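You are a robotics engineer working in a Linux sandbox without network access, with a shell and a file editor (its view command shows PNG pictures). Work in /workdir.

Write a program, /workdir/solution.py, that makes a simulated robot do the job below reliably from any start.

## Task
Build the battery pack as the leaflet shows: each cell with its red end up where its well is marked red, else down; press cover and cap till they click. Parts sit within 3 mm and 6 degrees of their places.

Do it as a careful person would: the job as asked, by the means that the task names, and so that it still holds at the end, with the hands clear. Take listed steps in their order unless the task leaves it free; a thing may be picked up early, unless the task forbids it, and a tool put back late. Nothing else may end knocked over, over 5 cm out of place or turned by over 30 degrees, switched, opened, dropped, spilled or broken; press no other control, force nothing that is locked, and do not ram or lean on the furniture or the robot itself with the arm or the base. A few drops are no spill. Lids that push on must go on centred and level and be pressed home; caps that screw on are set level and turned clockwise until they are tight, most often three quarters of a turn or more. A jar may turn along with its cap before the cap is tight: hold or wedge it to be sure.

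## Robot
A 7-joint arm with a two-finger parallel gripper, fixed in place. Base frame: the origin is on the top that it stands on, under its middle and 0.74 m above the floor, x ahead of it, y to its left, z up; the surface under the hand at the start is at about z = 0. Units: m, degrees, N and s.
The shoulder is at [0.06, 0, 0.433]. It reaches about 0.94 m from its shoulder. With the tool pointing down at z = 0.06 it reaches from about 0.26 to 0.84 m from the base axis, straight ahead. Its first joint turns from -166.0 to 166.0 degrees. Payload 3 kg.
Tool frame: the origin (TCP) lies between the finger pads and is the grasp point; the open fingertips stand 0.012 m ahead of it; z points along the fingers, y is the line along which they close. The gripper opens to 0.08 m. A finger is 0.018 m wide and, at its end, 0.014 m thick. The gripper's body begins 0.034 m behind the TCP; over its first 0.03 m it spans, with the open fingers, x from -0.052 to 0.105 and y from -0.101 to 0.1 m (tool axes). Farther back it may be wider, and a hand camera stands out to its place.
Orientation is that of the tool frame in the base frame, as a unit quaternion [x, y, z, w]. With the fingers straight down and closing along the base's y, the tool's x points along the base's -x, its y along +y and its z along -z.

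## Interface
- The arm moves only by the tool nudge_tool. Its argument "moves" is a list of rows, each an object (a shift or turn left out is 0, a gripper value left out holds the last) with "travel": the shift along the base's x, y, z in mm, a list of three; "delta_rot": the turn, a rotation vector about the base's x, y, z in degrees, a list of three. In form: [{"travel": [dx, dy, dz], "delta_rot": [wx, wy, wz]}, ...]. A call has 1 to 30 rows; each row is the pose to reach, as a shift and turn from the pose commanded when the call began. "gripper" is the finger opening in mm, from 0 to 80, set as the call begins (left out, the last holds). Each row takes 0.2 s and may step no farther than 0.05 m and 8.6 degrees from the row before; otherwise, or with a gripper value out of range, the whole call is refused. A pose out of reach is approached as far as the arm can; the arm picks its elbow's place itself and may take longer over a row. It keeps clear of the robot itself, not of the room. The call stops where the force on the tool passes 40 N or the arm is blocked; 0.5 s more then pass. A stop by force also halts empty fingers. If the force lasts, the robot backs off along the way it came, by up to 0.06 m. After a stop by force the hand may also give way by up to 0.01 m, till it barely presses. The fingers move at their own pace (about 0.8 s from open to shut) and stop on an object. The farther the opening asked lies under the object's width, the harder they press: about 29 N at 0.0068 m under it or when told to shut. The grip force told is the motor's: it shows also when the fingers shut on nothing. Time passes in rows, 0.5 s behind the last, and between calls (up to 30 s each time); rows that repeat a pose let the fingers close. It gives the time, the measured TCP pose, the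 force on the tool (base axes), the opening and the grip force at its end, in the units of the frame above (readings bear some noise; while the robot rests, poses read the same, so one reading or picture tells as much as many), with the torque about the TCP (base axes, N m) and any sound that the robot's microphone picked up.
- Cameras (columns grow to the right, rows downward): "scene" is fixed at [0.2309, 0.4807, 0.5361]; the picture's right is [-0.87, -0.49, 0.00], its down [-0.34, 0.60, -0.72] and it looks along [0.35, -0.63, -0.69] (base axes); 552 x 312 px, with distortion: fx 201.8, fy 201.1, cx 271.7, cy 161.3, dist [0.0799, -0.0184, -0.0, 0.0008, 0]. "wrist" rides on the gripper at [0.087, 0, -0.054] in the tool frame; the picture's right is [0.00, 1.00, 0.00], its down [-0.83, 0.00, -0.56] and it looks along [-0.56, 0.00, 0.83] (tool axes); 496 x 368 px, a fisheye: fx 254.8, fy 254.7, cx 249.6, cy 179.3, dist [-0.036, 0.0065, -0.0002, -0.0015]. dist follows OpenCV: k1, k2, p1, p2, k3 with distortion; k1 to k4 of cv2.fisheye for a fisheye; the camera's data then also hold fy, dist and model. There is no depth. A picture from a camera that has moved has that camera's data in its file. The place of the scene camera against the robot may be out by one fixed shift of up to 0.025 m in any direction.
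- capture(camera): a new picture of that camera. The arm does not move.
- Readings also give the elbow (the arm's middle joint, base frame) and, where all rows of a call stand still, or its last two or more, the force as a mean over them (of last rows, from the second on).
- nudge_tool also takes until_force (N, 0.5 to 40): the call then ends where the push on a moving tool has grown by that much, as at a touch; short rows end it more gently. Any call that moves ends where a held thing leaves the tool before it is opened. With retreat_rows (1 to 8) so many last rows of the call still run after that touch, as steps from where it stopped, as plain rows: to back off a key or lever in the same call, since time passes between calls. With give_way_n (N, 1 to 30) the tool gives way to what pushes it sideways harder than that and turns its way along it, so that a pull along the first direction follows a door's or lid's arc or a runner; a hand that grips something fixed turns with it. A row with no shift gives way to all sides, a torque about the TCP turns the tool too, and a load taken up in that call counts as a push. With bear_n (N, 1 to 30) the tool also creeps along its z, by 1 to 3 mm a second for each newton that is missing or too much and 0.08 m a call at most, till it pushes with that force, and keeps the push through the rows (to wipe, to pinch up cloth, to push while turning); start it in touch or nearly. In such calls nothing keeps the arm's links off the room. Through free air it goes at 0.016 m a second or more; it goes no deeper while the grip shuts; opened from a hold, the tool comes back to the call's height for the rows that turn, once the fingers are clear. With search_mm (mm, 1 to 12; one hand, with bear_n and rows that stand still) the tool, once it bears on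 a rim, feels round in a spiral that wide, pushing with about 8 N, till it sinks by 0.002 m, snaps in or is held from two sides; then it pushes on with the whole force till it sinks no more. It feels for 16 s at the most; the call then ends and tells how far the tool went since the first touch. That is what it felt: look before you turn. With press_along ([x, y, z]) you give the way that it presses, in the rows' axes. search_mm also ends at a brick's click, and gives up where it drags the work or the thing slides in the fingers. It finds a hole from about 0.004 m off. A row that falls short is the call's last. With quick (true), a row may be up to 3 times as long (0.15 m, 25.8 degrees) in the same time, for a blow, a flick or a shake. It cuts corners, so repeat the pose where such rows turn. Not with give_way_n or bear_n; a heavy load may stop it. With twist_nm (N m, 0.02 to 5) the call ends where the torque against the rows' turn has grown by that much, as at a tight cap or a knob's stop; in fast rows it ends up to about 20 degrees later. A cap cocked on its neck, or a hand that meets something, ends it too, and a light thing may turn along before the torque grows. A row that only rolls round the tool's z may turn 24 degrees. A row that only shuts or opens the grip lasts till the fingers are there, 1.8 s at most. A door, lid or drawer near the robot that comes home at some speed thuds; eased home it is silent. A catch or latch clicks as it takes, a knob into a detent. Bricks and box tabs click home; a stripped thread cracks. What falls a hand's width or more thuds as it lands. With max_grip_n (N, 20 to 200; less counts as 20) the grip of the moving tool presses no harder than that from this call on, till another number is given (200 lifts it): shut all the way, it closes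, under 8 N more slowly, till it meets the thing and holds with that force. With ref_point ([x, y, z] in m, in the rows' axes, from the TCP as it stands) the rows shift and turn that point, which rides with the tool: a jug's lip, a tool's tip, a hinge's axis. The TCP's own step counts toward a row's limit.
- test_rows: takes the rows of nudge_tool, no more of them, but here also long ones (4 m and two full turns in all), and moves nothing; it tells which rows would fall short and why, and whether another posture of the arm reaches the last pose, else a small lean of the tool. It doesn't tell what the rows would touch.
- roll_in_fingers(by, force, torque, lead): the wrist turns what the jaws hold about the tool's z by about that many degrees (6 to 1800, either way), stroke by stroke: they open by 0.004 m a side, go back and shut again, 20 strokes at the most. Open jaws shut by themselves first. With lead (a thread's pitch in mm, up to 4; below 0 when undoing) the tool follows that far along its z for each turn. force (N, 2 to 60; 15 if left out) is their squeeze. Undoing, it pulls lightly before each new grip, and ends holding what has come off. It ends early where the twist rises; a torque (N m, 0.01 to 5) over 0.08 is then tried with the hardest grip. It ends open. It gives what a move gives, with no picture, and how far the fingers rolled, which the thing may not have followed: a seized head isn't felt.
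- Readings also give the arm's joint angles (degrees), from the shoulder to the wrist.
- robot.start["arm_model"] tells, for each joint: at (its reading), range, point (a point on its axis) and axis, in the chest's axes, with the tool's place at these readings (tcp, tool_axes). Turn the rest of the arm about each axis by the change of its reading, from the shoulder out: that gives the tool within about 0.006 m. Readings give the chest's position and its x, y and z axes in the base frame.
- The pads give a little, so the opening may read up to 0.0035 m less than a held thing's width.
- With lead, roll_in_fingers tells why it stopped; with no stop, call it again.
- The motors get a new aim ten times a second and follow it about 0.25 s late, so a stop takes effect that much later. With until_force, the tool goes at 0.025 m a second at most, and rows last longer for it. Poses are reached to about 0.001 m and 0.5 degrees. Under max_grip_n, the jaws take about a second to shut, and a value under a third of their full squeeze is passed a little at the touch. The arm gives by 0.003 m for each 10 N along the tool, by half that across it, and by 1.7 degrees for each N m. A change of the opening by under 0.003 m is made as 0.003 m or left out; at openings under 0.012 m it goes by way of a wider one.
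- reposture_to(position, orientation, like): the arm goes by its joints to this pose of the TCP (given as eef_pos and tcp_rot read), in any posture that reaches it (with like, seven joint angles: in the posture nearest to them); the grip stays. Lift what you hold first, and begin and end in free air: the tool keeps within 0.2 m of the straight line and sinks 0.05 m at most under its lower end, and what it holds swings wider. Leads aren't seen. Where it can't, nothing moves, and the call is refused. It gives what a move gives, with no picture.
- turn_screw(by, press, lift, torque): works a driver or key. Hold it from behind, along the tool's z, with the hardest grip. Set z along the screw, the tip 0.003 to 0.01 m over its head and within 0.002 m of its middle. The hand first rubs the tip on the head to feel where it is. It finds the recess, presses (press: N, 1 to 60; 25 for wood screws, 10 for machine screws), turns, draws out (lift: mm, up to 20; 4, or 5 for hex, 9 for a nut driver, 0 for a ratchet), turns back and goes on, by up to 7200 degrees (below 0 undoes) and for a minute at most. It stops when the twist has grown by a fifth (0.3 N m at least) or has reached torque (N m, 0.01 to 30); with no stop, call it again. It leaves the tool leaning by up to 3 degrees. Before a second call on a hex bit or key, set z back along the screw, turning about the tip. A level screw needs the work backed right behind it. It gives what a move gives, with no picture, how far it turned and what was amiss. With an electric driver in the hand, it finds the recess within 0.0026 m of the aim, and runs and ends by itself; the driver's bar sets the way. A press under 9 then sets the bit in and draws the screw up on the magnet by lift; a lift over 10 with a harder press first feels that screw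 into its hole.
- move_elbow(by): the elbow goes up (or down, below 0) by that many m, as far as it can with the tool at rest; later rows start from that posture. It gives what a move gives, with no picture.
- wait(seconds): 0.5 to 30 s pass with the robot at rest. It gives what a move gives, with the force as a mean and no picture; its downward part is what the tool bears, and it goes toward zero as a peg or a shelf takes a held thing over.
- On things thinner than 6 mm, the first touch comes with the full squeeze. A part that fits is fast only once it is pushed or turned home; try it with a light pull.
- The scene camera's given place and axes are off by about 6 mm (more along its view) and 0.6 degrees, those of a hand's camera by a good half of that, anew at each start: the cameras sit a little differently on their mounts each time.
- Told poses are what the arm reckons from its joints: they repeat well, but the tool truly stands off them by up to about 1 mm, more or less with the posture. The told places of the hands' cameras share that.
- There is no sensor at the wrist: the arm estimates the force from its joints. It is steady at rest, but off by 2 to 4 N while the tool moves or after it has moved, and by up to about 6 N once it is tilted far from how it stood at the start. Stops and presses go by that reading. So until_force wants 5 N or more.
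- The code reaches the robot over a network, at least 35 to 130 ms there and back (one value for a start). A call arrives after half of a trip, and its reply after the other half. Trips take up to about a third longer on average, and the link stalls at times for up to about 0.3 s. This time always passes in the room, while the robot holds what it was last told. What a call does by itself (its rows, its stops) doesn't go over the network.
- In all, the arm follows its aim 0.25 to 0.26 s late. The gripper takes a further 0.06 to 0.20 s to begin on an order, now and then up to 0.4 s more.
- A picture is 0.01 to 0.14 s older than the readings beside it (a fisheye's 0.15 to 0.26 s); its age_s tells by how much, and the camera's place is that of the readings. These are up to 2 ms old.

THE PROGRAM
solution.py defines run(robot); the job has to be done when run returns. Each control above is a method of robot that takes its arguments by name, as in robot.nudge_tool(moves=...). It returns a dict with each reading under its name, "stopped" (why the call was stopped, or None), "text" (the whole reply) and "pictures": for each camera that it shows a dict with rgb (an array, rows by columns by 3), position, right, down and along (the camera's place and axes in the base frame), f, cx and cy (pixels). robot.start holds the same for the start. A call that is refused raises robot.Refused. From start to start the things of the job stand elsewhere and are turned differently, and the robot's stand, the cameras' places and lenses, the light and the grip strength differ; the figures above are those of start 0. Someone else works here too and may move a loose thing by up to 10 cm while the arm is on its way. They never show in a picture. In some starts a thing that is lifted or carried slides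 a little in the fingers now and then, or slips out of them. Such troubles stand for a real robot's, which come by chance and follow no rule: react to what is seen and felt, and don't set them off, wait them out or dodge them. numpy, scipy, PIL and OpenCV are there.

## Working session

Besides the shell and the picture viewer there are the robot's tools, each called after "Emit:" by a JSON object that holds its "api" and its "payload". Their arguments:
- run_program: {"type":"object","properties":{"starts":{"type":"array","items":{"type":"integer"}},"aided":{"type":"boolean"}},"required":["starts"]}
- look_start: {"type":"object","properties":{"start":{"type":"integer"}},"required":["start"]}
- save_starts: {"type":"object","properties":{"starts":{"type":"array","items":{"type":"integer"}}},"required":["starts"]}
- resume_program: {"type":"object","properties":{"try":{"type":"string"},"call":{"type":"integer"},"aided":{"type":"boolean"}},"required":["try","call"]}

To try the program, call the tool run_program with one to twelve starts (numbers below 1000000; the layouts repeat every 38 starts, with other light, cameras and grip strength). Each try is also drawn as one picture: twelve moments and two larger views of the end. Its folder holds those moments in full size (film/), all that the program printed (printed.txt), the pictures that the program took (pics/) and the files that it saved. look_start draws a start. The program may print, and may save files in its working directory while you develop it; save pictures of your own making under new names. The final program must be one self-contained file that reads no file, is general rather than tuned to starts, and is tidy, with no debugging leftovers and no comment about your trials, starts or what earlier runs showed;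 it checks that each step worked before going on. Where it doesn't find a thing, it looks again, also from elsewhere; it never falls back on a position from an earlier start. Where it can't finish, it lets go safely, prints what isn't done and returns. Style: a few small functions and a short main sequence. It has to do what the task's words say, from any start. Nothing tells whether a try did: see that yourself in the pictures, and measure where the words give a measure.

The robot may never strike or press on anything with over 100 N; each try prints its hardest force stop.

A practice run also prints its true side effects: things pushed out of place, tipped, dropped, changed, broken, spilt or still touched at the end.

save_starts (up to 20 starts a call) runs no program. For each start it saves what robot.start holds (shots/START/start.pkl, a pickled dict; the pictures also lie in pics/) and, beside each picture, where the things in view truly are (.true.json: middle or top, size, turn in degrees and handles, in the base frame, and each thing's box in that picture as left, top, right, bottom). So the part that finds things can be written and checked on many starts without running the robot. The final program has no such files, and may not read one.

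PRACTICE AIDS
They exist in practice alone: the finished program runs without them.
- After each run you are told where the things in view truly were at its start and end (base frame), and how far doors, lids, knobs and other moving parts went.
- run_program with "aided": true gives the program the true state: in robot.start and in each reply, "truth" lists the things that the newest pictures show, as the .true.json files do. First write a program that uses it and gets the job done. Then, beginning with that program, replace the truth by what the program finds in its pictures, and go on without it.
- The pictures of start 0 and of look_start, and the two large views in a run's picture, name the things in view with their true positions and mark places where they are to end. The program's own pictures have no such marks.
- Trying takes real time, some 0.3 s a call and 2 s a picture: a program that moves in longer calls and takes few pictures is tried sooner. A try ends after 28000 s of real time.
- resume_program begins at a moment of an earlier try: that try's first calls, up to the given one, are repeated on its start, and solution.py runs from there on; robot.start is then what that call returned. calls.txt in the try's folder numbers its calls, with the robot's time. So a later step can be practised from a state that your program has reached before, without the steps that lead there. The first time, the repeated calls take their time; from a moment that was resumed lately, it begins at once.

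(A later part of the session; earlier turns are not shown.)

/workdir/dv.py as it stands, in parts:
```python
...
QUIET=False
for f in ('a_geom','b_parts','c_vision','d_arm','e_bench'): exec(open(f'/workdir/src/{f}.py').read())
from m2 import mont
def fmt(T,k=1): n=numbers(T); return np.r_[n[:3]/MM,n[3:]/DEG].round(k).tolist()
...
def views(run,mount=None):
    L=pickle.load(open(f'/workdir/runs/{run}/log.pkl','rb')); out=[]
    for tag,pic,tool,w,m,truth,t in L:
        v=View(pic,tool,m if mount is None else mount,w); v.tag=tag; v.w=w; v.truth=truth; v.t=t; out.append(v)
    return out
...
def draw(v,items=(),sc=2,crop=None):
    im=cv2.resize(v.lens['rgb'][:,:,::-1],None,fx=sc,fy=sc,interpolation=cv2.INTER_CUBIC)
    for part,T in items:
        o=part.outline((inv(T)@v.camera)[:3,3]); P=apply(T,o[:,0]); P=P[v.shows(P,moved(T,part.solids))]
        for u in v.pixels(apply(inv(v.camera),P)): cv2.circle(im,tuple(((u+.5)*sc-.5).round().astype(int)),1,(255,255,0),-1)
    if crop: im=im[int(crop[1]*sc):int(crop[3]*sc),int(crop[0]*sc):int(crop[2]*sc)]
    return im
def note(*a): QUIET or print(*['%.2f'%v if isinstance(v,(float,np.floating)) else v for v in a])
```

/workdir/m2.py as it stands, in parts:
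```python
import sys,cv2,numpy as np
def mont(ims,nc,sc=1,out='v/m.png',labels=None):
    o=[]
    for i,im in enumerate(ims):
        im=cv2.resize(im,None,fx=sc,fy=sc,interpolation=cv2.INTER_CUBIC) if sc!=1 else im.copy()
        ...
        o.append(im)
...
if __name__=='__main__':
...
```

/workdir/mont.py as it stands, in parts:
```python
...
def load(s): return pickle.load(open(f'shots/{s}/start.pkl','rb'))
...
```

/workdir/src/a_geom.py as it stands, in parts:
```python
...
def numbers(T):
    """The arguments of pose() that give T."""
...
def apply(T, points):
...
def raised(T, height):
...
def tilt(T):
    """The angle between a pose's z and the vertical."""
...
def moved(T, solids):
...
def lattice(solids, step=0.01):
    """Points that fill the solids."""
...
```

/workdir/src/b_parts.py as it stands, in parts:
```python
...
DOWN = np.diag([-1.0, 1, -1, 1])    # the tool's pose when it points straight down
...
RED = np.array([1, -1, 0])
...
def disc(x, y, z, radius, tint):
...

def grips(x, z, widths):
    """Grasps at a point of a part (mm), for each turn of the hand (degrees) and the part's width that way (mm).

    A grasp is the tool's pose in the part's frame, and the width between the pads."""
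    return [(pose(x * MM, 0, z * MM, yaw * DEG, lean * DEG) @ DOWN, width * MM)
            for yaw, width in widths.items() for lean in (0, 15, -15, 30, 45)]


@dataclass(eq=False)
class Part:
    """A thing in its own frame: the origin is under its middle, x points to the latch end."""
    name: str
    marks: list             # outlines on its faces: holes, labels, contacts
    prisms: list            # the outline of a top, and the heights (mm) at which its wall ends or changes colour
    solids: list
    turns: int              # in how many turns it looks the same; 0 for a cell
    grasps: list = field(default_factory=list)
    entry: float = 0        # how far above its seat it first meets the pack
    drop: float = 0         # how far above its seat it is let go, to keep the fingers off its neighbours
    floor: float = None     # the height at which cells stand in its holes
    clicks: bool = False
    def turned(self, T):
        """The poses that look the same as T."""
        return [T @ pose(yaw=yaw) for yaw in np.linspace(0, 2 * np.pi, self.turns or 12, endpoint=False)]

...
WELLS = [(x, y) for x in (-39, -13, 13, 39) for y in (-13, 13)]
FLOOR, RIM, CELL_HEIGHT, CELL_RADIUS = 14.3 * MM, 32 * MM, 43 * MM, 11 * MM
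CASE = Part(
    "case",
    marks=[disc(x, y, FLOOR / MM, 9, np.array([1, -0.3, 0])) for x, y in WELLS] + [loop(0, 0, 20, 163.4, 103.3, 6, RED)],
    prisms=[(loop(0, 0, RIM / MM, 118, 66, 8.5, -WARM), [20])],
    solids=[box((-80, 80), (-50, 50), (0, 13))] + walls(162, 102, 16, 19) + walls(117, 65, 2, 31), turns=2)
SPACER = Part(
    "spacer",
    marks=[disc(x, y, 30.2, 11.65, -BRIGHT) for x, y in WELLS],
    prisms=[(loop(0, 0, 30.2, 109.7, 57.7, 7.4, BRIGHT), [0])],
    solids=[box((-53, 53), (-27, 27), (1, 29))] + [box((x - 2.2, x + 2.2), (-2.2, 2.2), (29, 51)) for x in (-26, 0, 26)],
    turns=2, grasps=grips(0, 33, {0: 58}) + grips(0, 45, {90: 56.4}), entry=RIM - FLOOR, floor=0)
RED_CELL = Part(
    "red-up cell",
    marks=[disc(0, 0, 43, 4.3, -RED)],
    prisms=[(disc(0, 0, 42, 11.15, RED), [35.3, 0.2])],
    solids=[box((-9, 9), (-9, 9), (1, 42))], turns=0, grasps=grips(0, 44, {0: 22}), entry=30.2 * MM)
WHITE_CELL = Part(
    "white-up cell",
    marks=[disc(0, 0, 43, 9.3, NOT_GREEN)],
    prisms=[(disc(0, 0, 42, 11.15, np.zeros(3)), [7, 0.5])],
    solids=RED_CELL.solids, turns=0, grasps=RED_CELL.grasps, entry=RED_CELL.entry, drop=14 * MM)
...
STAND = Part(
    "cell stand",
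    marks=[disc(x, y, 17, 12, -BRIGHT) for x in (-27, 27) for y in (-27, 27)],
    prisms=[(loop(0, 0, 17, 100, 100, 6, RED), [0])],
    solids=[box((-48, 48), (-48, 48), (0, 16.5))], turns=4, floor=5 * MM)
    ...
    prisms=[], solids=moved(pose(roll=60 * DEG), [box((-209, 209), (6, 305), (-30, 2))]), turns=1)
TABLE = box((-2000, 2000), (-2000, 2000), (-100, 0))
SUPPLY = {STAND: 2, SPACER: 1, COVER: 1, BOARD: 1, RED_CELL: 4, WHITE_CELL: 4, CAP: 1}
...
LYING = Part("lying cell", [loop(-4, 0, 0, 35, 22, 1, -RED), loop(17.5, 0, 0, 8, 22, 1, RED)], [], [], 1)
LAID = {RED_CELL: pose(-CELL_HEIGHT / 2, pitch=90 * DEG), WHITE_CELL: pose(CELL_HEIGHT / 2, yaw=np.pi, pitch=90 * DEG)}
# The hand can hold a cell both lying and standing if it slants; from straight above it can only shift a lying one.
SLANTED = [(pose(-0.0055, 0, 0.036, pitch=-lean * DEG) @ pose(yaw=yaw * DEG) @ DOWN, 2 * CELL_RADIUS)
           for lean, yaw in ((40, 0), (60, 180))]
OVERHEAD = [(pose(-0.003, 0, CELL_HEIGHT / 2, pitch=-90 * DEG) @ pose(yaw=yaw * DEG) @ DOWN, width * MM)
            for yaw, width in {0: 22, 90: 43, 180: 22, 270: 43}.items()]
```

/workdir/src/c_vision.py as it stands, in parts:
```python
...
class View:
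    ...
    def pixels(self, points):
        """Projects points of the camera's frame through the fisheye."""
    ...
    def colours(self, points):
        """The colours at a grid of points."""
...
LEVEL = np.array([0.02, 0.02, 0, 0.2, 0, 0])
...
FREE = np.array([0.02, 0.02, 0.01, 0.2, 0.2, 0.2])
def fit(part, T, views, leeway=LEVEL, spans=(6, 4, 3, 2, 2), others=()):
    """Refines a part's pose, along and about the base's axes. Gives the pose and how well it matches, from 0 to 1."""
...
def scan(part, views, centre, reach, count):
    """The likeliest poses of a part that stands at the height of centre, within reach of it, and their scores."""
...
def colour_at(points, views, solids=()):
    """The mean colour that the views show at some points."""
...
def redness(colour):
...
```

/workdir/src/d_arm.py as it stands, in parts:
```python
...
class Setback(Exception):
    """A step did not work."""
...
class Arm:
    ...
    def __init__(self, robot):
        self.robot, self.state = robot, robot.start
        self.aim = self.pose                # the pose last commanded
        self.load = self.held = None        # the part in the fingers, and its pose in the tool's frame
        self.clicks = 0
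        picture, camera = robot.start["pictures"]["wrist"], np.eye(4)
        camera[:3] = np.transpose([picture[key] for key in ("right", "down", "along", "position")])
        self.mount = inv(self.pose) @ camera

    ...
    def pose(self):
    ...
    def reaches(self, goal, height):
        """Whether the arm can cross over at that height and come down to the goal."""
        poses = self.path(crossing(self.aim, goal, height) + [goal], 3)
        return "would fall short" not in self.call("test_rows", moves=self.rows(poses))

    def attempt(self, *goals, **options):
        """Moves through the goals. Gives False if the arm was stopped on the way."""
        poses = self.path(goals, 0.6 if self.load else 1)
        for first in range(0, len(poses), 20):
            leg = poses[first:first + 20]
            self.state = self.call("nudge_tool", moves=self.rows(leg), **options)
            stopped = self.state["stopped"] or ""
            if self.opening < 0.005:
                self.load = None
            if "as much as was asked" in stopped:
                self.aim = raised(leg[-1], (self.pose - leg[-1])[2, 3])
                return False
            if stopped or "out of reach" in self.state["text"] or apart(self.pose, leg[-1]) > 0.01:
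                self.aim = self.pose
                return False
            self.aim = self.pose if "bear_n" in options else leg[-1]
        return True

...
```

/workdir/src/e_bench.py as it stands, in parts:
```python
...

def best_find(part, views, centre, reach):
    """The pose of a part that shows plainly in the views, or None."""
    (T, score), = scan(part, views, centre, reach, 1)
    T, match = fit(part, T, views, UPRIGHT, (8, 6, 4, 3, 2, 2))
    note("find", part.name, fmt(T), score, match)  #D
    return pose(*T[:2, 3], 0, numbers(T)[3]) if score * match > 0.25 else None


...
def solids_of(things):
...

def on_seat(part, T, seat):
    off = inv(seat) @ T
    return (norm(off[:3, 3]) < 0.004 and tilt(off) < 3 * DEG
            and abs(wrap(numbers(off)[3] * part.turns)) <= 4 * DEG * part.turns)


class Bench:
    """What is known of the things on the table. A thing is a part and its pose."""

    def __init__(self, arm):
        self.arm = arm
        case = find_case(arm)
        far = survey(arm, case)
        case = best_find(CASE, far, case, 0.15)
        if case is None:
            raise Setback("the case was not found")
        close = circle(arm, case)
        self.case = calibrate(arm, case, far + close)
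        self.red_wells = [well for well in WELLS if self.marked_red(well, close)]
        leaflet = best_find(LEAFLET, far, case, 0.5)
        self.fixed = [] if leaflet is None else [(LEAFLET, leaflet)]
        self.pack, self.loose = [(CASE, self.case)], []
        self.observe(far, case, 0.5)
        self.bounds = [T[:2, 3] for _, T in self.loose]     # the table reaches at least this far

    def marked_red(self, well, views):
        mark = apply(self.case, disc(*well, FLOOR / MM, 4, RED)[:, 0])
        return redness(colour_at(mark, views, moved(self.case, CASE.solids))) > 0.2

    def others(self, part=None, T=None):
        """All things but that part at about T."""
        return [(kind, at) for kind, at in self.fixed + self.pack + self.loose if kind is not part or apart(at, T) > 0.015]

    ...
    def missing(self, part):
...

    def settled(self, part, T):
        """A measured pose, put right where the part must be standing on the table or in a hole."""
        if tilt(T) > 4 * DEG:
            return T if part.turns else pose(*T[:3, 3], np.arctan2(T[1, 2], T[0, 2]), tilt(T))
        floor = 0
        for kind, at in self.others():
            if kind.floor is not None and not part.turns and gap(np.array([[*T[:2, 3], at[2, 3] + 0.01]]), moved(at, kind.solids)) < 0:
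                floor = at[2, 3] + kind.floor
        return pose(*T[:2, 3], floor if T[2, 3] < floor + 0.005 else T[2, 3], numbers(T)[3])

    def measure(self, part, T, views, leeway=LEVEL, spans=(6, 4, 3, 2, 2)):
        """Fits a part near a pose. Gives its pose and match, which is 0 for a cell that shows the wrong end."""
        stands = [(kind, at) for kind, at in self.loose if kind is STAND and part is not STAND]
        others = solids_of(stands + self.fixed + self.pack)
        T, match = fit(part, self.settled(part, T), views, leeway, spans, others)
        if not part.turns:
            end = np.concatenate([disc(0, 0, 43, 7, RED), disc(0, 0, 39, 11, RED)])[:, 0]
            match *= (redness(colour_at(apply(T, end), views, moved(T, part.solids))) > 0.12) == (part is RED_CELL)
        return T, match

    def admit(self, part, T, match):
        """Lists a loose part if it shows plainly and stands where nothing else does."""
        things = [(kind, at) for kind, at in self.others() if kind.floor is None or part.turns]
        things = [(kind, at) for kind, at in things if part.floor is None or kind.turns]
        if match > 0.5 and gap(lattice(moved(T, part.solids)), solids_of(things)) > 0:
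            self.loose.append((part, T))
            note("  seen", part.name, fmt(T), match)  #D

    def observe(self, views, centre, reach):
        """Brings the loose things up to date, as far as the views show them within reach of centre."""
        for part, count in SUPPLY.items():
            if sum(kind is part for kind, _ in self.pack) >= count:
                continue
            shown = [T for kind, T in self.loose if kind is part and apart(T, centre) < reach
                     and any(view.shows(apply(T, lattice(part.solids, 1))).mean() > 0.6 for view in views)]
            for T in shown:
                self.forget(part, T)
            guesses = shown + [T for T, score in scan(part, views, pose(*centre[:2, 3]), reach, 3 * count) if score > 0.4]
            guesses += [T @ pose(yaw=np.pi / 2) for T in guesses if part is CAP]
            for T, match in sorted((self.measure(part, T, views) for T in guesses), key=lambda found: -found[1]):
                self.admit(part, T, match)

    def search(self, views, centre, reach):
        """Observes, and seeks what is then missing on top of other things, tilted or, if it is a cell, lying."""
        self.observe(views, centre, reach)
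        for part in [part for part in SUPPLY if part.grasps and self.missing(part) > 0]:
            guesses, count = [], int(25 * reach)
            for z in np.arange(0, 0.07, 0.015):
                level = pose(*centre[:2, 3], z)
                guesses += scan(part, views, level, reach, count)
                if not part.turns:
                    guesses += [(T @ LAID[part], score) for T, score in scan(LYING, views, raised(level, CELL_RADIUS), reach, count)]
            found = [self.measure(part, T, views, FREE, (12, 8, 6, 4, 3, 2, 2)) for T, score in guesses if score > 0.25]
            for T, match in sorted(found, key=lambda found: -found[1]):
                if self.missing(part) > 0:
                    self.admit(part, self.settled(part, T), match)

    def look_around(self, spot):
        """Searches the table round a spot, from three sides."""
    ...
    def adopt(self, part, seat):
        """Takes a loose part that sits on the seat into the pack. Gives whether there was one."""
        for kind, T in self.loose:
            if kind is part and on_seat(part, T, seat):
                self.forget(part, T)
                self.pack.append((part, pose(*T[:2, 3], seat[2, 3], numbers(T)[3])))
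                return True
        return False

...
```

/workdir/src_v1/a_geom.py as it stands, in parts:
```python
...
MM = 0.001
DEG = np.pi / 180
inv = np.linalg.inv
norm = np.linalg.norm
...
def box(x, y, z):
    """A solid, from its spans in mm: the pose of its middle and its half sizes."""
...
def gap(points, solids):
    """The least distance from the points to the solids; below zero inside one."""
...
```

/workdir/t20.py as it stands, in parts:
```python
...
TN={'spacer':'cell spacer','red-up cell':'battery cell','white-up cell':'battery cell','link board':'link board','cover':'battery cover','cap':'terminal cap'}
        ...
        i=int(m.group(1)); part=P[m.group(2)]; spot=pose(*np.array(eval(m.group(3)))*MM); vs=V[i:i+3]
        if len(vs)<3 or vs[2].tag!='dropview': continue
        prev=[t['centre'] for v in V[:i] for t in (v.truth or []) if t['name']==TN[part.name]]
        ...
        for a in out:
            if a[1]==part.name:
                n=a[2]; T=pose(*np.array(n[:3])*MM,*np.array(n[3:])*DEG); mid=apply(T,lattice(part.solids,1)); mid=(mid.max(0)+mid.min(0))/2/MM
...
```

View /workdir/v/m.png

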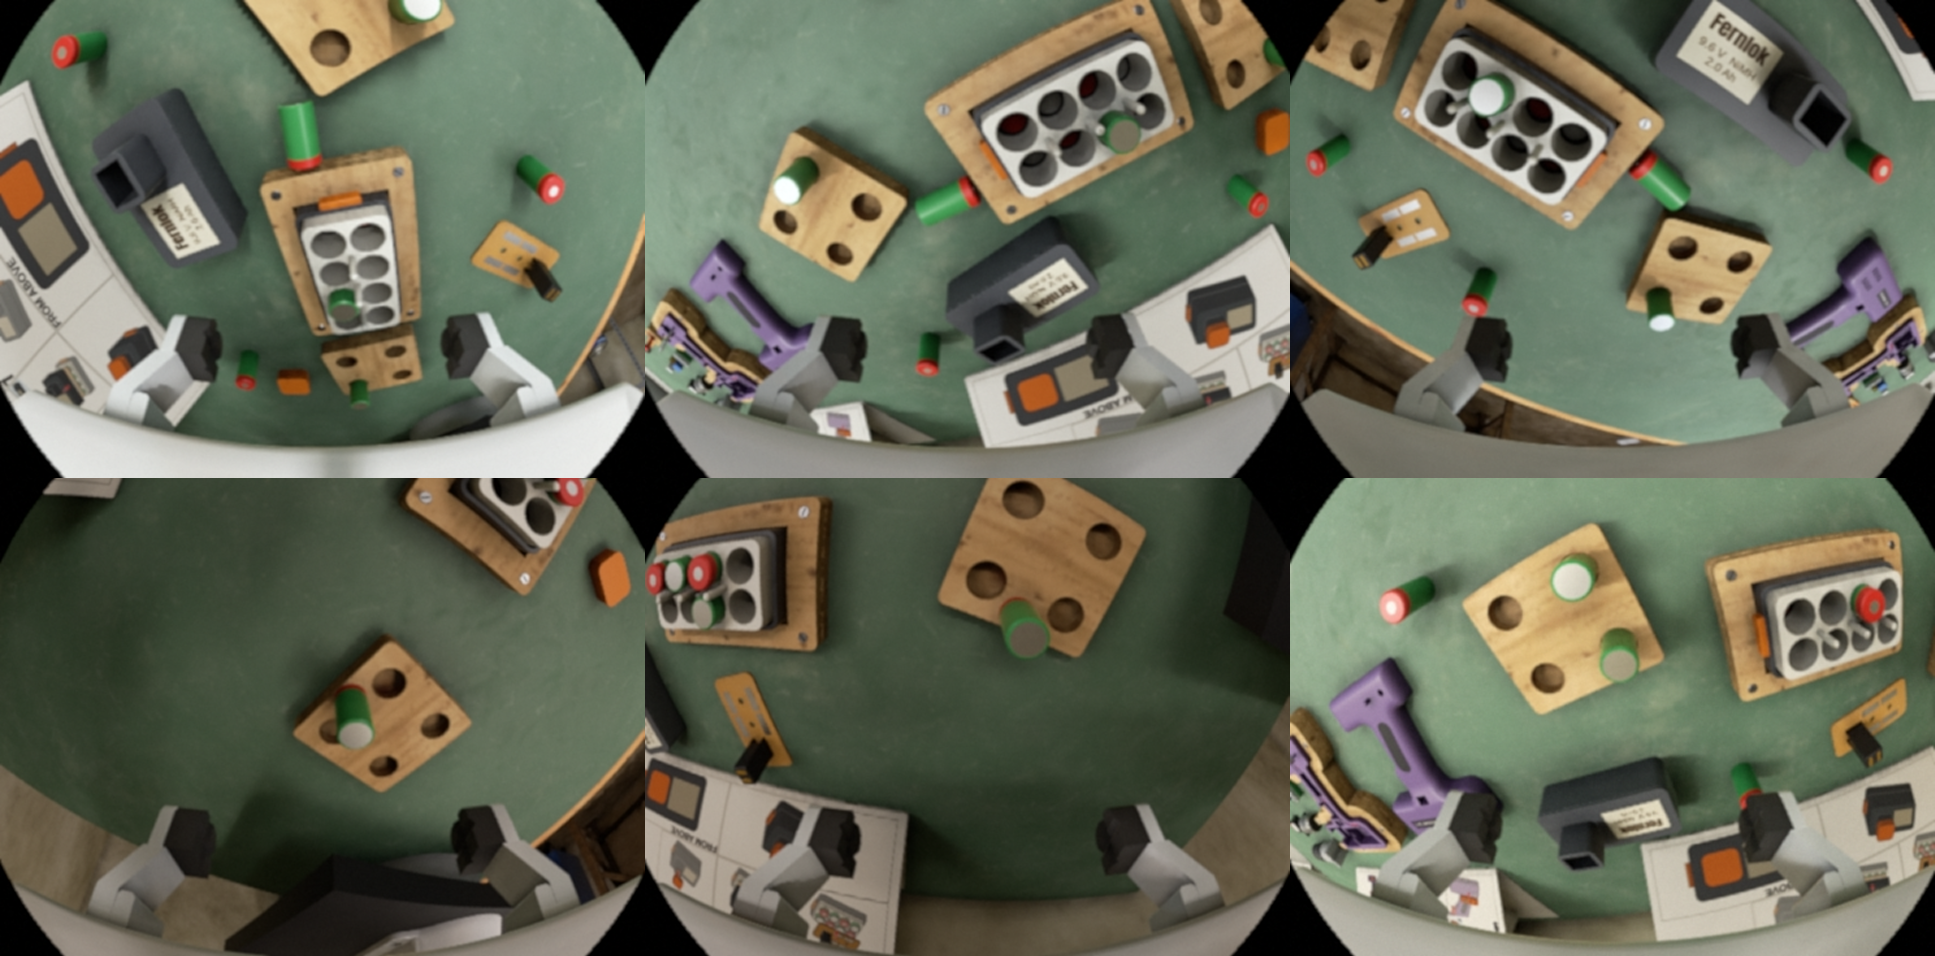

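```bash
cd /workdir; python - <<'E'
import re
def sub(f,a,b,n=1):
    s=open(f).read(); assert s.count(a)>=1,(f,a); open(f,'w').write(s.replace(a,b) if n==0 else s.replace(a,b,n))
f='src/b_parts.py'
sub(f,'''def grips(x, z, widths):
    """Grasps at a point of a part (mm), for each turn of the hand (degrees) and the part's width that way (mm).

    A grasp is the tool's pose in the part's frame, and the width between the pads."""
    return [(pose(x * MM, 0, z * MM, yaw * DEG, lean * DEG) @ DOWN, width * MM)
            for yaw, width in widths.items() for lean in (0, 15, -15, 30, 45)]
''','''@dataclass
class Grasp:
    tool: np.ndarray        # the tool's pose in the part's frame
    width: float            # the part's width between the pads
    cost: float = 0         # how much less welcome it is than others


def grips(x, z, widths, cost=0):
    """Grasps at a point of a part (mm), for each turn of the hand (degrees) and the part's width that way (mm)."""
    return [Grasp(pose(x * MM, 0, z * MM, yaw * DEG, lean * DEG) @ DOWN, width * MM, cost)
            for yaw, width in widths.items() for lean in (0, 15, -15, 30, 45)]
''')
sub(f,'''        """The poses that look the same as T."""
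''','''        """The poses that look the same as T. The first of a tilted cell has its x to the ground."""
        if not self.turns and tilt(T) > 4 * DEG:
            T = pose(*T[:3, 3], np.arctan2(T[1, 2], T[0, 2]), tilt(T))
''')
sub(f,'grips(0, 45, {90: 56.4})','grips(0, 45, {90: 56.4}, 2)')
sub(f,'''SLANTED = [(pose(-0.0055, 0, 0.036, pitch=-lean * DEG) @ pose(yaw=yaw * DEG) @ DOWN, 2 * CELL_RADIUS)
           for lean, yaw in ((40, 0), (60, 180))]
OVERHEAD = [(pose(''','''SLANTED = [Grasp(pose(-0.0055, 0, 0.036, pitch=-lean * DEG) @ pose(yaw=yaw * DEG) @ DOWN, 2 * CELL_RADIUS, cost)
           for lean, yaw, cost in ((40, 0, 0), (60, 180, 2))]
OVERHEAD = [Grasp(pose(''')
f='src/d_arm.py'
sub(f,'''            if self.opening < 0.005:
                self.load = None
''','''            if self.load and ("left the tool" in stopped or self.opening < 0.005):
                name, self.load, self.aim = self.load.name, None, self.pose
                raise Setback(f"the {name} slipped from the fingers")
''')
sub(f,'''        self.clicks = 0
''','''        self.clicks = 0
        self.tried = []                     # tool poses in which the part now in work has been gripped before
''')
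sub(f,'goal], 3)','goal], 4)')
f='src/c_vision.py'
s=open(f).read().rstrip('\n')+'''


def greenness(colour):
    return (colour[1] - max(colour[0], colour[2])) / (colour[1] + max(colour[0], colour[2]))
'''
open(f,'w').write(s)
f='src/e_bench.py'
s=open(f).read()
a=s.index('def on_seat'); b=s.index('class Bench')
s=s[:a]+'''def on_seat(part, T, seat):
    off = inv(seat) @ T
    return norm(off[:3, 3]) < 0.004 and tilt(off) < 3 * DEG and (not part.turns or abs(numbers(off)[3]) < 4 * DEG)


def red_wells(case, views):
    """The wells that are marked red."""
    solids = moved(case, CASE.solids)
    marks = {well: apply(case, disc(*well, FLOOR / MM, 4, RED)[:, 0]) for well in WELLS}
    wells = [well for well, mark in marks.items() if redness(colour_at(mark, views, solids)) > 0.2]
    if len(wells) != SUPPLY[RED_CELL]:
        raise Setback("the marks of the wells could not be read")
    return wells


'''+s[b:]
s=s.replace('''        self.red_wells = [well for well in WELLS if self.marked_red(well, close)]
''','''        self.red_wells = red_wells(self.case, close)
''')
a=s.index('    def marked_red'); b=s.index('    def others')
s=s[:a]+s[b:]
a=s.index('    def settled'); b=s.index('    def observe')
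s=s[:a]+'''    def settled(self, part, T):
        """The pose of a part that stands at about T on the table or in a hole; None if it can't be standing there."""
        floor = 0
        for kind, at in self.others():
            if kind.floor is not None and not part.turns:
                if gap(np.array([[*T[:2, 3], at[2, 3] + 0.01]]), moved(at, kind.solids)) < 0:
                    floor = at[2, 3] + kind.floor
        return pose(*T[:2, 3], floor, numbers(T)[3]) if tilt(T) < 4 * DEG and T[2, 3] < floor + 0.005 else None

    def measure(self, part, T, views, spans=(6, 4, 3, 2, 2), loosely=False):
        """Fits a part near a pose. Gives its pose and match, which is 0 for a cell of the wrong colours."""
        stands = [(kind, at) for kind, at in self.loose if kind is STAND and part is not STAND]
        others, standing = solids_of(stands + self.fixed + self.pack), self.settled(part, T)
        start = T if standing is None else standing
        T, match = fit(part, start, views, FREE if loosely or standing is None else LEVEL, spans, others)
        if not part.turns:
            end = np.concatenate([disc(0, 0, 43, 7, RED), disc(0, 0, 39, 11, RED)])[:, 0]
            match *= (redness(colour_at(apply(T, end), views, moved(T, part.solids))) > 0.12) == (part is RED_CELL)
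        if not part.turns and standing is None:
            sleeve = np.concatenate([disc(0, 0, z, 9.5, RED) for z in (12, 22, 32)])[:, 0]
            sleeve = colour_at(apply(T, sleeve), views, others + moved(T, [box((-6, 6), (-6, 6), (0, 43))]))
            note("  sleeve", fmt(T), match, greenness(sleeve))  #D
            match *= greenness(sleeve) > SLEEVE
        return T, match

    def admit(self, part, T, match):
        """Lists a loose part if it shows plainly and stands where nothing else does, or as a cell in a hole."""
        def nested(holder, cell, at):
            return holder.floor is not None and not cell.turns and tilt(at) < 30 * DEG

        things = [(kind, at) for kind, at in self.others() if not nested(kind, part, T) and not nested(part, kind, at)]
        if match > 0.5 and gap(lattice(moved(T, part.solids)), solids_of(things) + [TABLE]) > -MM:
            self.loose.append((part, T))
            note("  seen", part.name, fmt(T), match)  #D

'''+s[b:]
s=s.replace('self.measure(part, T, views, FREE, (12, 8, 6, 4, 3, 2, 2))','self.measure(part, T, views, (12, 8, 6, 4, 3, 2, 2), True)')
s=s.replace('''                if self.missing(part) > 0:
                    self.admit(part, self.settled(part, T), match)
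''','''                if self.missing(part) > 0:
                    standing = self.settled(part, T)
                    self.admit(part, T if standing is None else standing, match)
''')
s=s.replace('''        for kind, T in self.loose:
            if kind is part and on_seat(part, T, seat):
''','''        for kind, T in self.loose:
            T = min(kind.turned(T), key=lambda turned: norm(turned - seat))
            if kind is part and on_seat(part, T, seat):
''')
s=s.replace('def best_find','SLEEVE = -1\n\n\ndef best_find',1)
open(f,'w').write(s)
E
python - <<'E'
s=open('/workdir/t20.py').read()
s=s.replace("""            if a[1]==part.name:""","""            if a[0]=='  sleeve' and a[2]>0.45:
                n=a[1]; T=pose(*np.array(n[:3])*MM,*np.array(n[3:])*DEG); mid=apply(T,np.array([0,0,.0215]))/MM
                allt=[np.array(t['centre'])*1e3 for v in vs for t in v.truth if t['name']==TN[part.name]]
                print('        sleeve',mid.round(),round(tilt(T)/DEG),'m %.2f g %.2f'%(a[2],a[3]),'err %.0f'%min([norm(mid-p) for p in allt]+[999]))
            elif a[1]==part.name:""")
s=s.replace("if len(vs)<3 or","if (part.turns and CELLS) or len(vs)<3 or").replace("ims=[]","CELLS=True;ims=[]")
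open('/workdir/t20.py','w').write(s)
E
(python t20.py 12 14 15 > v/t20a.txt 2>&1 &) ; timeout 550 python t20.py 16 17 19 > v/t20b.txt 2>&1; sleep 8; cat v/t20a.txt v/t20b.txt | grep -v "HIT\|TRUE\|FALSE" | awk '{e=$NF; g=$(NF-2); m=$(NF-4); print (e<4?"true":"false"), g, m}' | sort | uniq | awk '{a[$1]=a[$1]" "$2"/"$3} END{for(k in a) print k,a[k]}';  cat v/t20a.txt v/t20b.txt | grep -v sleeve | grep -B1 FALSE; grep -A8 "^17 23" v/t20b.txt
```

```text
false  -0.01/0.51 -0.02/0.47 -0.02/0.49 -0.02/0.51 -0.04/0.51 -0.04/0.52 -0.05/0.46 -0.06/0.50 -0.07/0.62 -0.08/0.56 -0.09/0.46 -0.09/0.47 -0.09/0.55 -0.10/0.48 -0.11/0.46 -0.11/0.49 -0.12/0.45 -0.13/0.49 -0.13/0.54 -0.14/0.45 -0.16/0.48 -0.20/0.46 -0.20/0.61 -0.32/0.67 -0.38/0.46 0.00/0.50 0.00/0.67 0.00/0.70 0.00/0.73 0.00/0.87 0.00/0.88 0.03/0.54 0.08/0.46 0.08/0.47 0.21/0.55 0.23/0.49 0.24/0.45 0.29/0.64 determine/to
true  -0.01/0.85 -0.03/0.83 -0.04/0.80 -0.08/0.74 -0.08/0.85 -0.09/0.51 -0.14/0.78 -0.14/0.86 -0.14/0.87 -0.14/0.90 -0.16/0.82 -0.26/0.80 -0.27/0.75 -0.28/0.91 -0.28/0.95 -0.37/0.80 0.03/0.86 0.04/0.89 0.06/0.75 0.09/0.60 0.09/0.72 0.09/0.81 0.10/0.77 0.11/0.75 0.11/0.86 0.12/0.72 0.14/0.73 0.14/0.88 0.15/0.69 0.15/0.78 0.15/0.80 0.16/0.67 0.17/0.93 0.17/0.95 0.17/0.97 0.19/0.97 0.19/0.98 0.20/0.88 0.21/0.70 0.22/0.71 0.23/0.58 0.24/0.62 0.24/0.76 0.24/0.77 0.25/0.67 0.25/0.68 0.26/0.60 0.26/0.62 0.26/0.64 0.26/0.69 0.27/0.67 0.27/0.73 0.27/0.75 0.27/0.81 0.27/0.82 0.28/0.55 0.28/0.56 0.28/0.60 0.29/0.66 0.29/0.68 0.29/0.75 0.30/0.48 0.30/0.57 0.30/0.59 0.30/0.61 0.30/0.66 0.30/0.70 0.30/0.71 0.31/0.76 0.32/0.64 0.32/0.65 0.32/0.66 0.32/0.68 0.33/0.67 0.34/0.79 0.34/0.80 0.35/0.67 0.35/0.68
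      HIT [474. 159.  22.] tilt 0 match 0.88 err 0.5
      FALSE [357. 303.  44.] tilt 10 match 0.55 err 43.9
--
16 28 white-up cell TRUE [] 7s
      FALSE [445. 268.  36.] tilt 0 match 0.91 err 5.7
--
16 50 white-up cell TRUE [[252, 261, 39]] 6s
      FALSE [455. 120.  23.] tilt 55 match 0.67 err 97.5
--
19 52 white-up cell TRUE [] 7s
      FALSE [173. 443.  51.] tilt 2 match 0.51 err 47.4
17 23 white-up cell TRUE [[519, -284, 11]] 7s
        sleeve [ 492. -252.    8.] 73 m 0.54 g -0.13 err 42
        sleeve [ 512. -391.   26.] 1 m 0.77 g 0.10 err 1
        sleeve [300. -52.  20.] 4 m 0.64 g 0.29 err 19
        sleeve [ 455. -248.   21.] 95 m 0.73 g 0.00 err 55
        sleeve [ 681. -360.   81.] 7 m 0.49 g -0.11 err 107
17 34 red-up cell TRUE [[450, -257, 36]] 9s
        sleeve [ 519. -284.   11.] 91 m 0.60 g 0.26 err 0
        sleeve [ 254. -205.   23.] 2 m 0.95 g 0.17 err 2
```

```bash
cd /workdir; python - <<'E'
f='src/e_bench.py'
s=open(f).read()
a=s.index('        if not part.turns:\n            end = '); b=s.index('    def admit')
s=s[:a]+'''        return T, match * (part.turns > 0 or coloured_as_cell(part, T, views, others))

'''+s[b:]
s=s.replace('SLEEVE = -1\n\n\n','')
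s=s.replace('''def red_wells(''','''def coloured_as_cell(part, T, views, others):
    """Whether a standing cell shows the right end, or a tilted one its red band and its green sleeve."""
    if tilt(T) < 30 * DEG:
        end = apply(T, np.concatenate([disc(0, 0, 43, 7, RED), disc(0, 0, 39, 11, RED)])[:, 0])
        return (redness(colour_at(end, views, moved(T, part.solids))) > 0.12) == (part is RED_CELL)
    rings = [apply(T, disc(0, 0, z, 11, RED)[:, 0]) for z in (39 if part is RED_CELL else 4, 21)]
    band, sleeve = (colour_at(ring[np.argsort(ring[:, 2])[-7:]], views, others) for ring in rings)
    note("  sleeve", fmt(T), redness(band), greenness(sleeve))  #D
    return redness(band) > 0.2 and greenness(sleeve) > 0.15


def red_wells(''',1)
open(f,'w').write(s)
s=open('t20.py').read()
s=s.replace("if a[0]=='  sleeve' and a[2]>0.45:","if a[0]=='  sleeve':")
open('t20.py','w').write(s)
E
(python t20.py 12 14 15 > v/t20a.txt 2>&1 &) ; timeout 550 python t20.py 16 17 19 > v/t20b.txt 2>&1; sleep 8; cat v/t20a.txt v/t20b.txt | grep sleeve | awk '{e=$NF; g=$(NF-2); m=$(NF-4); if (e<4 || (m>0.15&&g>0.1)) print (e<4?"true":"false"), m, g}' | sort | uniq | awk '{a[$1]=a[$1]" "$2"/"$3} END{for(k in a) print k,a[k]}';  cat v/t20a.txt v/t20b.txt | grep -v sleeve | tr -s ' ' | awk '/TRUE/{printf "\n%s",$0; next}{printf " |%s",$0}' | cut -c1-230
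```

```text
false  0.16/0.13 0.17/0.11 0.17/0.12 0.17/0.14 0.17/0.18 0.18/0.11 0.18/0.13 0.18/0.14 0.18/0.18 0.18/0.23 0.19/0.15 0.19/0.17 0.20/0.12 0.20/0.18 0.22/0.11 0.22/0.24 0.22/0.25 0.23/0.38 0.24/0.20 0.24/0.21 0.24/0.42 0.24/0.44 0.25/0.12 0.25/0.15 0.25/0.23 0.25/0.45 0.26/0.11 0.27/0.14 0.27/0.18 0.28/0.13 0.28/0.20 0.29/0.11 0.29/0.12 0.29/0.26 0.30/0.11 0.30/0.16 0.30/0.36 0.31/0.14 0.31/0.34 0.32/0.20 0.33/0.29 0.34/0.29 0.35/0.23 0.36/0.12 0.36/0.18 0.37/0.12 0.37/0.13 0.38/0.11 0.38/0.14 0.39/0.11 0.39/0.19 0.39/0.28 0.39/0.39 0.40/0.19 0.43/0.17 0.43/0.19 0.43/0.23 0.43/0.40 0.44/0.17 0.44/0.24 0.44/0.30 0.45/0.24 0.47/0.11 0.47/0.17 0.47/0.26 0.49/0.13 0.50/0.16 0.50/0.39
true  -0.24/0.20 0.04/0.04 0.08/0.35 0.15/0.20 0.29/0.33 0.31/-0.36 0.31/0.25 0.32/0.25 0.32/0.26 0.33/0.28 0.34/-0.50 0.35/0.18 0.37/0.23 0.40/0.24 0.40/0.25 0.40/0.27 0.41/0.24 0.41/0.25 0.41/0.26 0.42/0.26 0.42/0.27 0.42/0.28 0.44/0.26 0.44/0.30 0.45/0.25 0.45/0.26 0.45/0.28 0.46/0.25 0.46/0.28 0.47/0.23 0.47/0.29 0.48/-0.48 0.49/0.26 0.51/0.26 0.52/0.31

12 31 white-up cell TRUE [[427, 60, 11]] 7s | HIT [427. 60. 11.] tilt 91 match 0.66 err 0.6
12 37 white-up cell TRUE [[584, 77, 28]] 8s | HIT [583. 77. 28.] tilt 89 match 0.68 err 0.6
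12 43 red-up cell TRUE [[639, 223, 22]] 9s | HIT [639. 223. 22.] tilt 0 match 0.92 err 0.7
14 23 white-up cell TRUE [] 8s
14 34 red-up cell TRUE [[448, 236, 36]] 9s | HIT [450. 238. 36.] tilt 0 match 0.84 err 2.6
14 45 red-up cell TRUE [[710, 127, 11]] 6s | HIT [710. 127. 11.] tilt 91 match 0.75 err 0.4
14 51 white-up cell TRUE [[518, 210, 11]] 9s | HIT [518. 210. 12.] tilt 92 match 0.60 err 0.6
15 19 red-up cell TRUE [] 8s
15 25 red-up cell TRUE [[479, 316, 22]] 7s | HIT [479. 316. 22.] tilt 0 match 0.83 err 0.7
15 31 red-up cell TRUE [[474, 159, 22]] 7s | HIT [474. 159. 22.] tilt 0 match 0.88 err 0.5 | FALSE [357. 303. 44.] tilt 10 match 0.55 err 43.9
15 38 red-up cell TRUE [[235, 255, 39]] 8s | HIT [235. 255. 39.] tilt 0 match 0.82 err 0.6
15 49 white-up cell TRUE [[542, 406, 11]] 8s | HIT [543. 406. 12.] tilt 89 match 0.68 err 1.3
15 60 white-up cell TRUE [[372, 236, 36]] 8s | HIT [374. 236. 36.] tilt 0 match 0.82 err 2.6 |<string>:76: UserWarning: Gimbal lock detected. Setting third angle to zero since it is not possible to uniquely determine all angles.
16 28 white-up cell TRUE [] 7s | FALSE [445. 268. 36.] tilt 0 match 0.91 err 5.7
16 44 red-up cell TRUE [[688, 250, 22]] 8s | HIT [688. 249. 22.] tilt 0 match 0.84 err 0.8
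16 50 white-up cell TRUE [[252, 261, 39]] 7s | HIT [252. 260. 38.] tilt 1 match 0.67 err 1.1
17 23 white-up cell TRUE [[519, -284, 11]] 8s
17 34 red-up cell TRUE [[450, -257, 36]] 9s | HIT [ 449. -257. 36.] tilt 0 match 0.80 err 0.8
17 40 red-up cell TRUE [[348, -277, 22]] 8s
17 51 red-up cell TRUE [[418, -170, 66]] 9s | HIT [ 418. -170. 65.] tilt 1 match 0.85 err 0.6
17 57 red-up cell TRUE [[468, -239, 36]] 8s | HIT [ 470. -239. 36.] tilt 0 match 0.78 err 1.6
19 23 white-up cell TRUE [[297, 521, 11]] 8s | HIT [297. 520. 12.] tilt 90 match 0.68 err 0.8
19 29 red-up cell TRUE [[317, 393, 11]] 7s | HIT [316. 393. 11.] tilt 90 match 0.77 err 0.9
19 35 white-up cell TRUE [[271, 407, 11], [286, 518, 11]] 8s | HIT [271. 408. 11.] tilt 89 match 0.65 err 0.7 | HIT [286. 517. 11.] tilt 89 match 0.64 err 0.7
19 46 red-up cell TRUE [[196, 569, 22]] 8s | HIT [196. 569. 21.] tilt 0 match 0.81 err 0.6
19 52 white-up cell TRUE [] 6s | FALSE [173. 443. 51.] tilt 2 match 0.51 err 47.4
19 58 white-up cell TRUE [[203, 504, 36]] 7s | HIT [205. 503. 36.] tilt 0 match 0.69 err 2.1
```

```bash
cd /workdir; cat > t21.py <<'E'
from dv import *
import re
def setup(run):
    V=views(run); b=Bench.__new__(Bench); b.loose=[]; b.fixed=[]; b.doubted=[]
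    txt=open(f'runs/{run}/notes.txt').read()
    n=eval(re.search(r'calib \[.*?\] (\[.*?\])',txt).group(1)); b.case=pose(*np.array(n[:3])*MM,n[3]*DEG); b.pack=[(CASE,b.case),(SPACER,raised(b.case,FLOOR))]
    M=inv(V[-1].tool)@V[-1].camera
    for v in V: v.camera=v.tool@M
    return V,b
if __name__=='__main__':
    V,b=setup('018_start17')
    vs=V[23:26]
    for T,sc in scan(LYING,vs,pose(.5,-.27,.011),.2,4): print(fmt(T),sc)
    T0=scan(LYING,vs,pose(.519,-.284,.011),.02,1)[0][0]
    ims=[]
    for part in (RED_CELL,WHITE_CELL):
        T,m=b.measure(part,T0@LAID[part],vs,(12,8,6,4,3,2,2),True); print(part.name,fmt(T),m)
        for v in vs:
            u=v.pixels(apply(inv(v.camera),T0[:3,3])); ims.append(draw(v,[(part,T)],6,(u[0]-45,u[1]-45,u[0]+45,u[1]+45)))
    mont(ims,3)
    vs=V[40:43]; print([(fmt(T),s) for T,s in scan(RED_CELL,vs,pose(.348,-.277),.03,1)]); print(b.measure(RED_CELL,pose(.348,-.277),vs)[1]); b.observe(vs,pose(.348,-.277),.2)
E
python t21.py
```

```text
[518.0, -282.0, 11.0, 132.0, 0.0, 0.0] 0.741376
[354.0, -364.0, 11.0, -172.0, 0.0, 0.0] 0.51910853
[512.0, -304.0, 11.0, 48.0, 0.0, 0.0] 0.4035518
[494.0, -256.0, 11.0, -48.0, 0.0, 0.0] 0.40115392
  sleeve [532.4, -299.8, 11.7, -126.4, 83.8, 103.5] 0.50 0.25
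red-up cell [532.4, -299.8, 11.7, -126.4, 83.8, 103.5] 0.5931215318300391
  sleeve [500.6, -268.9, 10.4, -38.4, 73.1, 6.9] 0.44 0.24
white-up cell [500.6, -268.9, 10.4, -38.4, 73.1, 6.9] 0.331547792278119
[([348.0, -277.0, 0.0, 0.0, 0.0, 0.0], np.float32(0.9247871))]
0.8346063080190241
  seen cell stand [315.2, -103.8, -0.0, 50.6, 0.0, 0.0] 0.88
  seen link board [283.1, -299.3, 0.0, -172.1, 0.0, 0.0] 0.86
  seen link board [308.1, -295.9, 0.0, 7.9, 0.0, -0.0] 0.59
```

View /workdir/v/m.png

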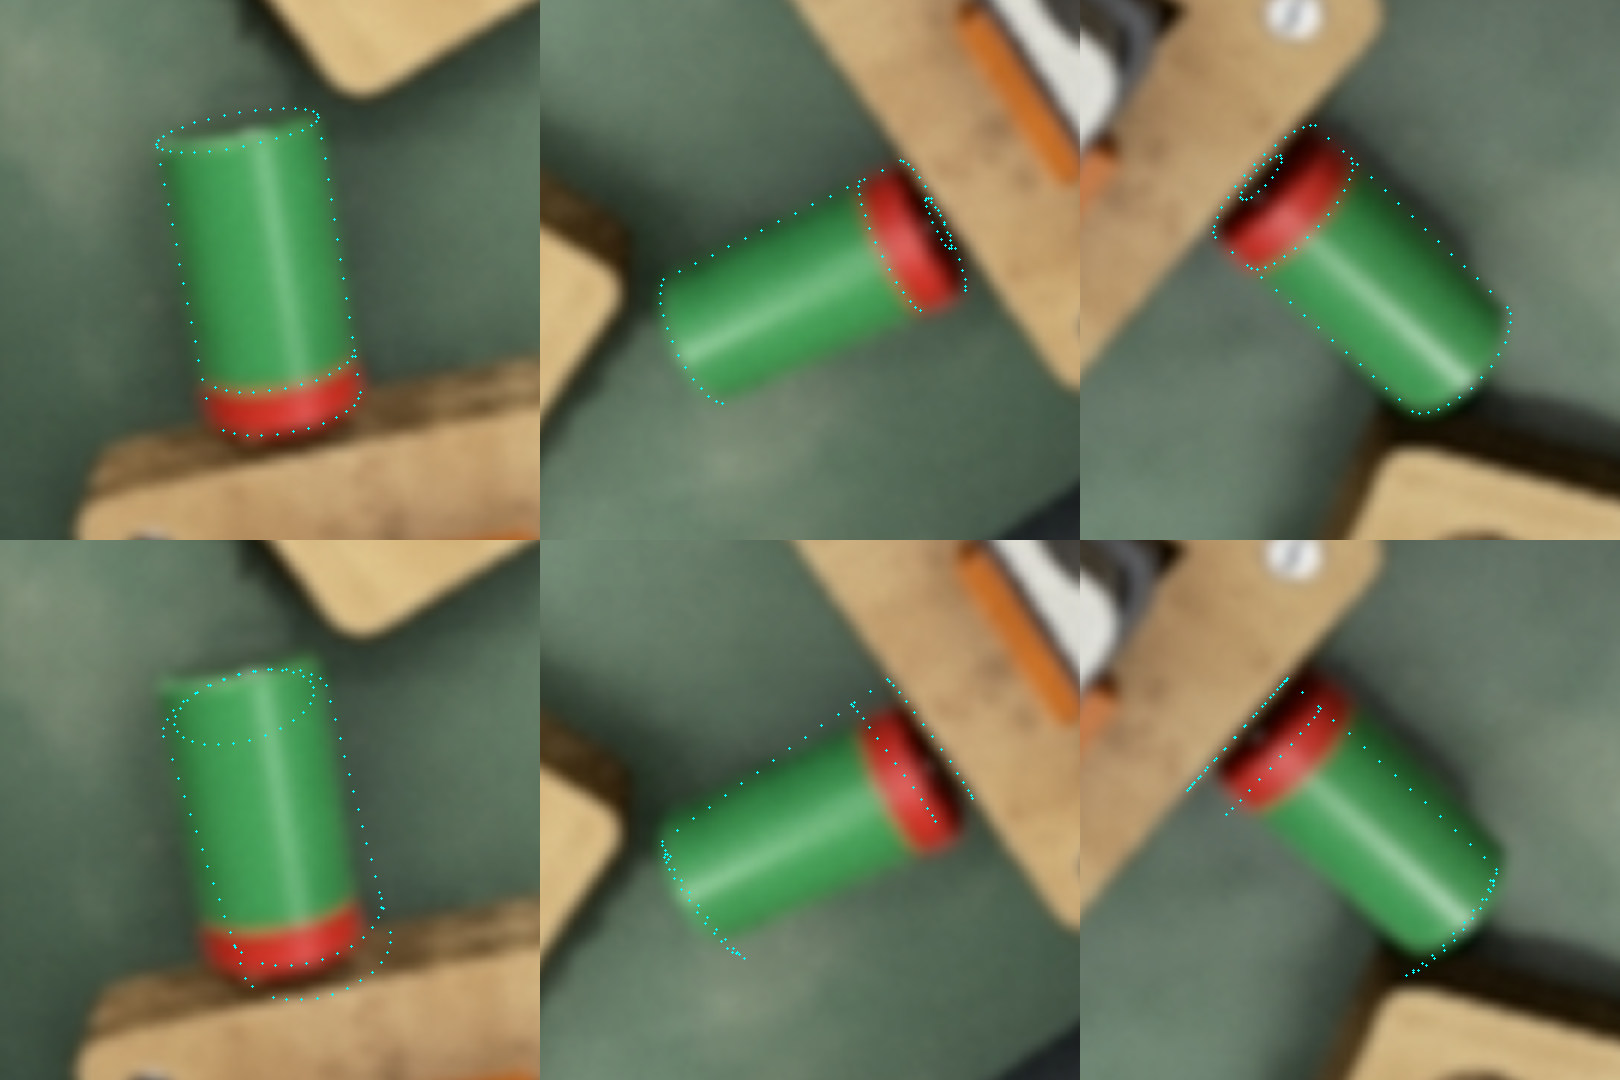

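```bash
cd /workdir; cat > ed.py <<'E'
def sub(f,a,b):
    f='/workdir/src/'+f+'.py'; s=open(f).read(); assert s.count(a)==1,(f,s.count(a),a); open(f,'w').write(s.replace(a,b))
def between(f,a,b,new):
    f='/workdir/src/'+f+'.py'; s=open(f).read(); i=s.index(a); j=s.index(b,i) if b else len(s); open(f,'w').write(s[:i]+new+s[j:])
E
python - <<'E'
from ed import *
sub('b_parts','''    solids=[box((-9, 9), (-9, 9), (1, 42))], turns=0, grasps''','''    solids=[solid for yaw in (0, 60, 120) for solid in moved(pose(yaw=yaw * DEG), [box((-9.4, 9.4), (-5.4, 5.4), (1, 42))])],
    turns=0, grasps''')
sub('e_bench','''        if match > 0.5 and gap(lattice(moved(T, part.solids)), solids_of(things) + [TABLE]) > -MM:
''','''        if match > 0.5 and gap(lattice(moved(T, part.solids)), solids_of(things) + [TABLE]) > 0:
''')
sub('b_parts','TABLE = box((-2000, 2000), (-2000, 2000), (-100, 0))','TABLE = box((-2000, 2000), (-2000, 2000), (-100, -0.5))')
sub('e_bench','''            found = [self.measure(part, T, views, (12, 8, 6, 4, 3, 2, 2), True) for T, score in guesses if score > 0.25]
''','''            found = [self.measure(part, T, views, (*spans, 4, 3, 2, 2), True)
                     for T, score in guesses if score > 0.25 for spans in ((4,), (10, 8, 6))]
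''')
E
python t21.py; (python t20.py 12 14 15 > v/t20a.txt 2>&1 &) ; timeout 550 python t20.py 16 17 19 > v/t20b.txt 2>&1; sleep 12;   cat v/t20a.txt v/t20b.txt | grep -v sleeve | tr -s ' ' | awk '/TRUE/{printf "\n%s",$0; next}{printf " |%s",$0}' | cut -c1-230
```

```text
[518.0, -282.0, 11.0, 132.0, 0.0, 0.0] 0.741376
[354.0, -364.0, 11.0, -172.0, 0.0, 0.0] 0.51910853
[512.0, -304.0, 11.0, 48.0, 0.0, 0.0] 0.4035518
[494.0, -256.0, 11.0, -48.0, 0.0, 0.0] 0.40115392
  sleeve [532.4, -299.9, 11.4, -128.8, 81.9, 101.0] 0.50 0.25
red-up cell [532.4, -299.9, 11.4, -128.8, 81.9, 101.0] 0.6158263062531093
  sleeve [503.3, -266.6, 9.1, -24.6, 72.6, 20.0] 0.54 0.25
white-up cell [503.3, -266.6, 9.1, -24.6, 72.6, 20.0] 0.3613539496505702
[([348.0, -277.0, 0.0, 0.0, 0.0, 0.0], np.float32(0.9247871))]
0.822361037674617
  seen cell stand [315.2, -103.8, -0.0, 50.6, 0.0, 0.0] 0.88
  seen link board [283.1, -299.3, 0.0, -172.1, 0.0, 0.0] 0.86
  seen red-up cell [348.5, -277.6, 0.0, 9.9, 0.0, -0.0] 0.82

12 31 white-up cell TRUE [[427, 60, 11]] 7s | HIT [427. 60. 11.] tilt 91 match 0.69 err 0.6
12 37 white-up cell TRUE [[584, 77, 28]] 7s | HIT [584. 77. 28.] tilt 89 match 0.68 err 0.7
12 43 red-up cell TRUE [[639, 223, 22]] 9s | HIT [639. 223. 22.] tilt 0 match 0.88 err 0.7
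14 23 white-up cell TRUE [] 8s
14 34 red-up cell TRUE [[448, 236, 36]] 9s | HIT [450. 237. 36.] tilt 0 match 0.80 err 2.6
14 45 red-up cell TRUE [[710, 127, 11]] 6s | HIT [710. 127. 11.] tilt 91 match 0.79 err 0.6
14 51 white-up cell TRUE [[518, 210, 11]] 8s | HIT [518. 210. 11.] tilt 91 match 0.60 err 0.5
15 19 red-up cell TRUE [] 8s
15 25 red-up cell TRUE [[479, 316, 22]] 7s | HIT [479. 316. 22.] tilt 0 match 0.78 err 0.7
15 31 red-up cell TRUE [[474, 159, 22]] 7s | HIT [474. 159. 21.] tilt 0 match 0.84 err 0.5 | FALSE [353. 315. 36.] tilt 10 match 0.58 err 29.0
15 38 red-up cell TRUE [[235, 255, 39]] 8s | HIT [235. 255. 39.] tilt 0 match 0.79 err 0.6
15 49 white-up cell TRUE [[542, 406, 11]] 8s | HIT [543. 406. 11.] tilt 89 match 0.68 err 1.2
15 60 white-up cell TRUE [[372, 236, 36]] 8s | HIT [374. 235. 36.] tilt 0 match 0.80 err 2.8 |<string>:76: UserWarning: Gimbal lock detected. Setting third angle to zero since it is not possible to uniquely determine all angles.
16 28 white-up cell TRUE [] 7s | FALSE [445. 268. 36.] tilt 0 match 0.89 err 5.7
16 44 red-up cell TRUE [[688, 250, 22]] 8s | HIT [688. 249. 21.] tilt 0 match 0.80 err 0.8 | FALSE [499. 239. 65.] tilt 9 match 0.71 err 28.7
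16 50 white-up cell TRUE [[252, 261, 39]] 7s | HIT [252. 261. 38.] tilt 0 match 0.66 err 0.8
17 23 white-up cell TRUE [[519, -284, 11]] 7s | HIT [ 519. -284. 11.] tilt 88 match 0.64 err 0.1
17 34 red-up cell TRUE [[450, -257, 36]] 8s | HIT [ 450. -258. 36.] tilt 0 match 0.78 err 0.9
17 40 red-up cell TRUE [[348, -277, 22]] 8s | HIT [ 348. -278. 22.] tilt 0 match 0.82 err 0.9
17 51 red-up cell TRUE [[418, -170, 66]] 9s | HIT [ 418. -170. 65.] tilt 0 match 0.82 err 0.7
17 57 red-up cell TRUE [[468, -239, 36]] 8s | HIT [ 468. -238. 36.] tilt 0 match 0.76 err 1.2
19 23 white-up cell TRUE [[297, 521, 11]] 8s | HIT [297. 520. 11.] tilt 90 match 0.68 err 0.6
19 29 red-up cell TRUE [[317, 393, 11]] 8s | HIT [316. 393. 11.] tilt 90 match 0.78 err 0.8
19 35 white-up cell TRUE [[271, 407, 11], [286, 518, 11]] 8s | HIT [272. 408. 11.] tilt 89 match 0.69 err 0.9 | HIT [286. 517. 11.] tilt 89 match 0.65 err 0.6 | FALSE [475. 650. 50.] tilt 13 match 0.52 err 234.1
19 46 red-up cell TRUE [[196, 569, 22]] 8s | HIT [196. 569. 22.] tilt 0 match 0.79 err 0.6
19 52 white-up cell TRUE [] 7s | FALSE [165. 440. 55.] tilt 5 match 0.54 err 53.8
19 58 white-up cell TRUE [[203, 504, 36]] 8s | HIT [205. 504. 36.] tilt 0 match 0.69 err 1.9
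```

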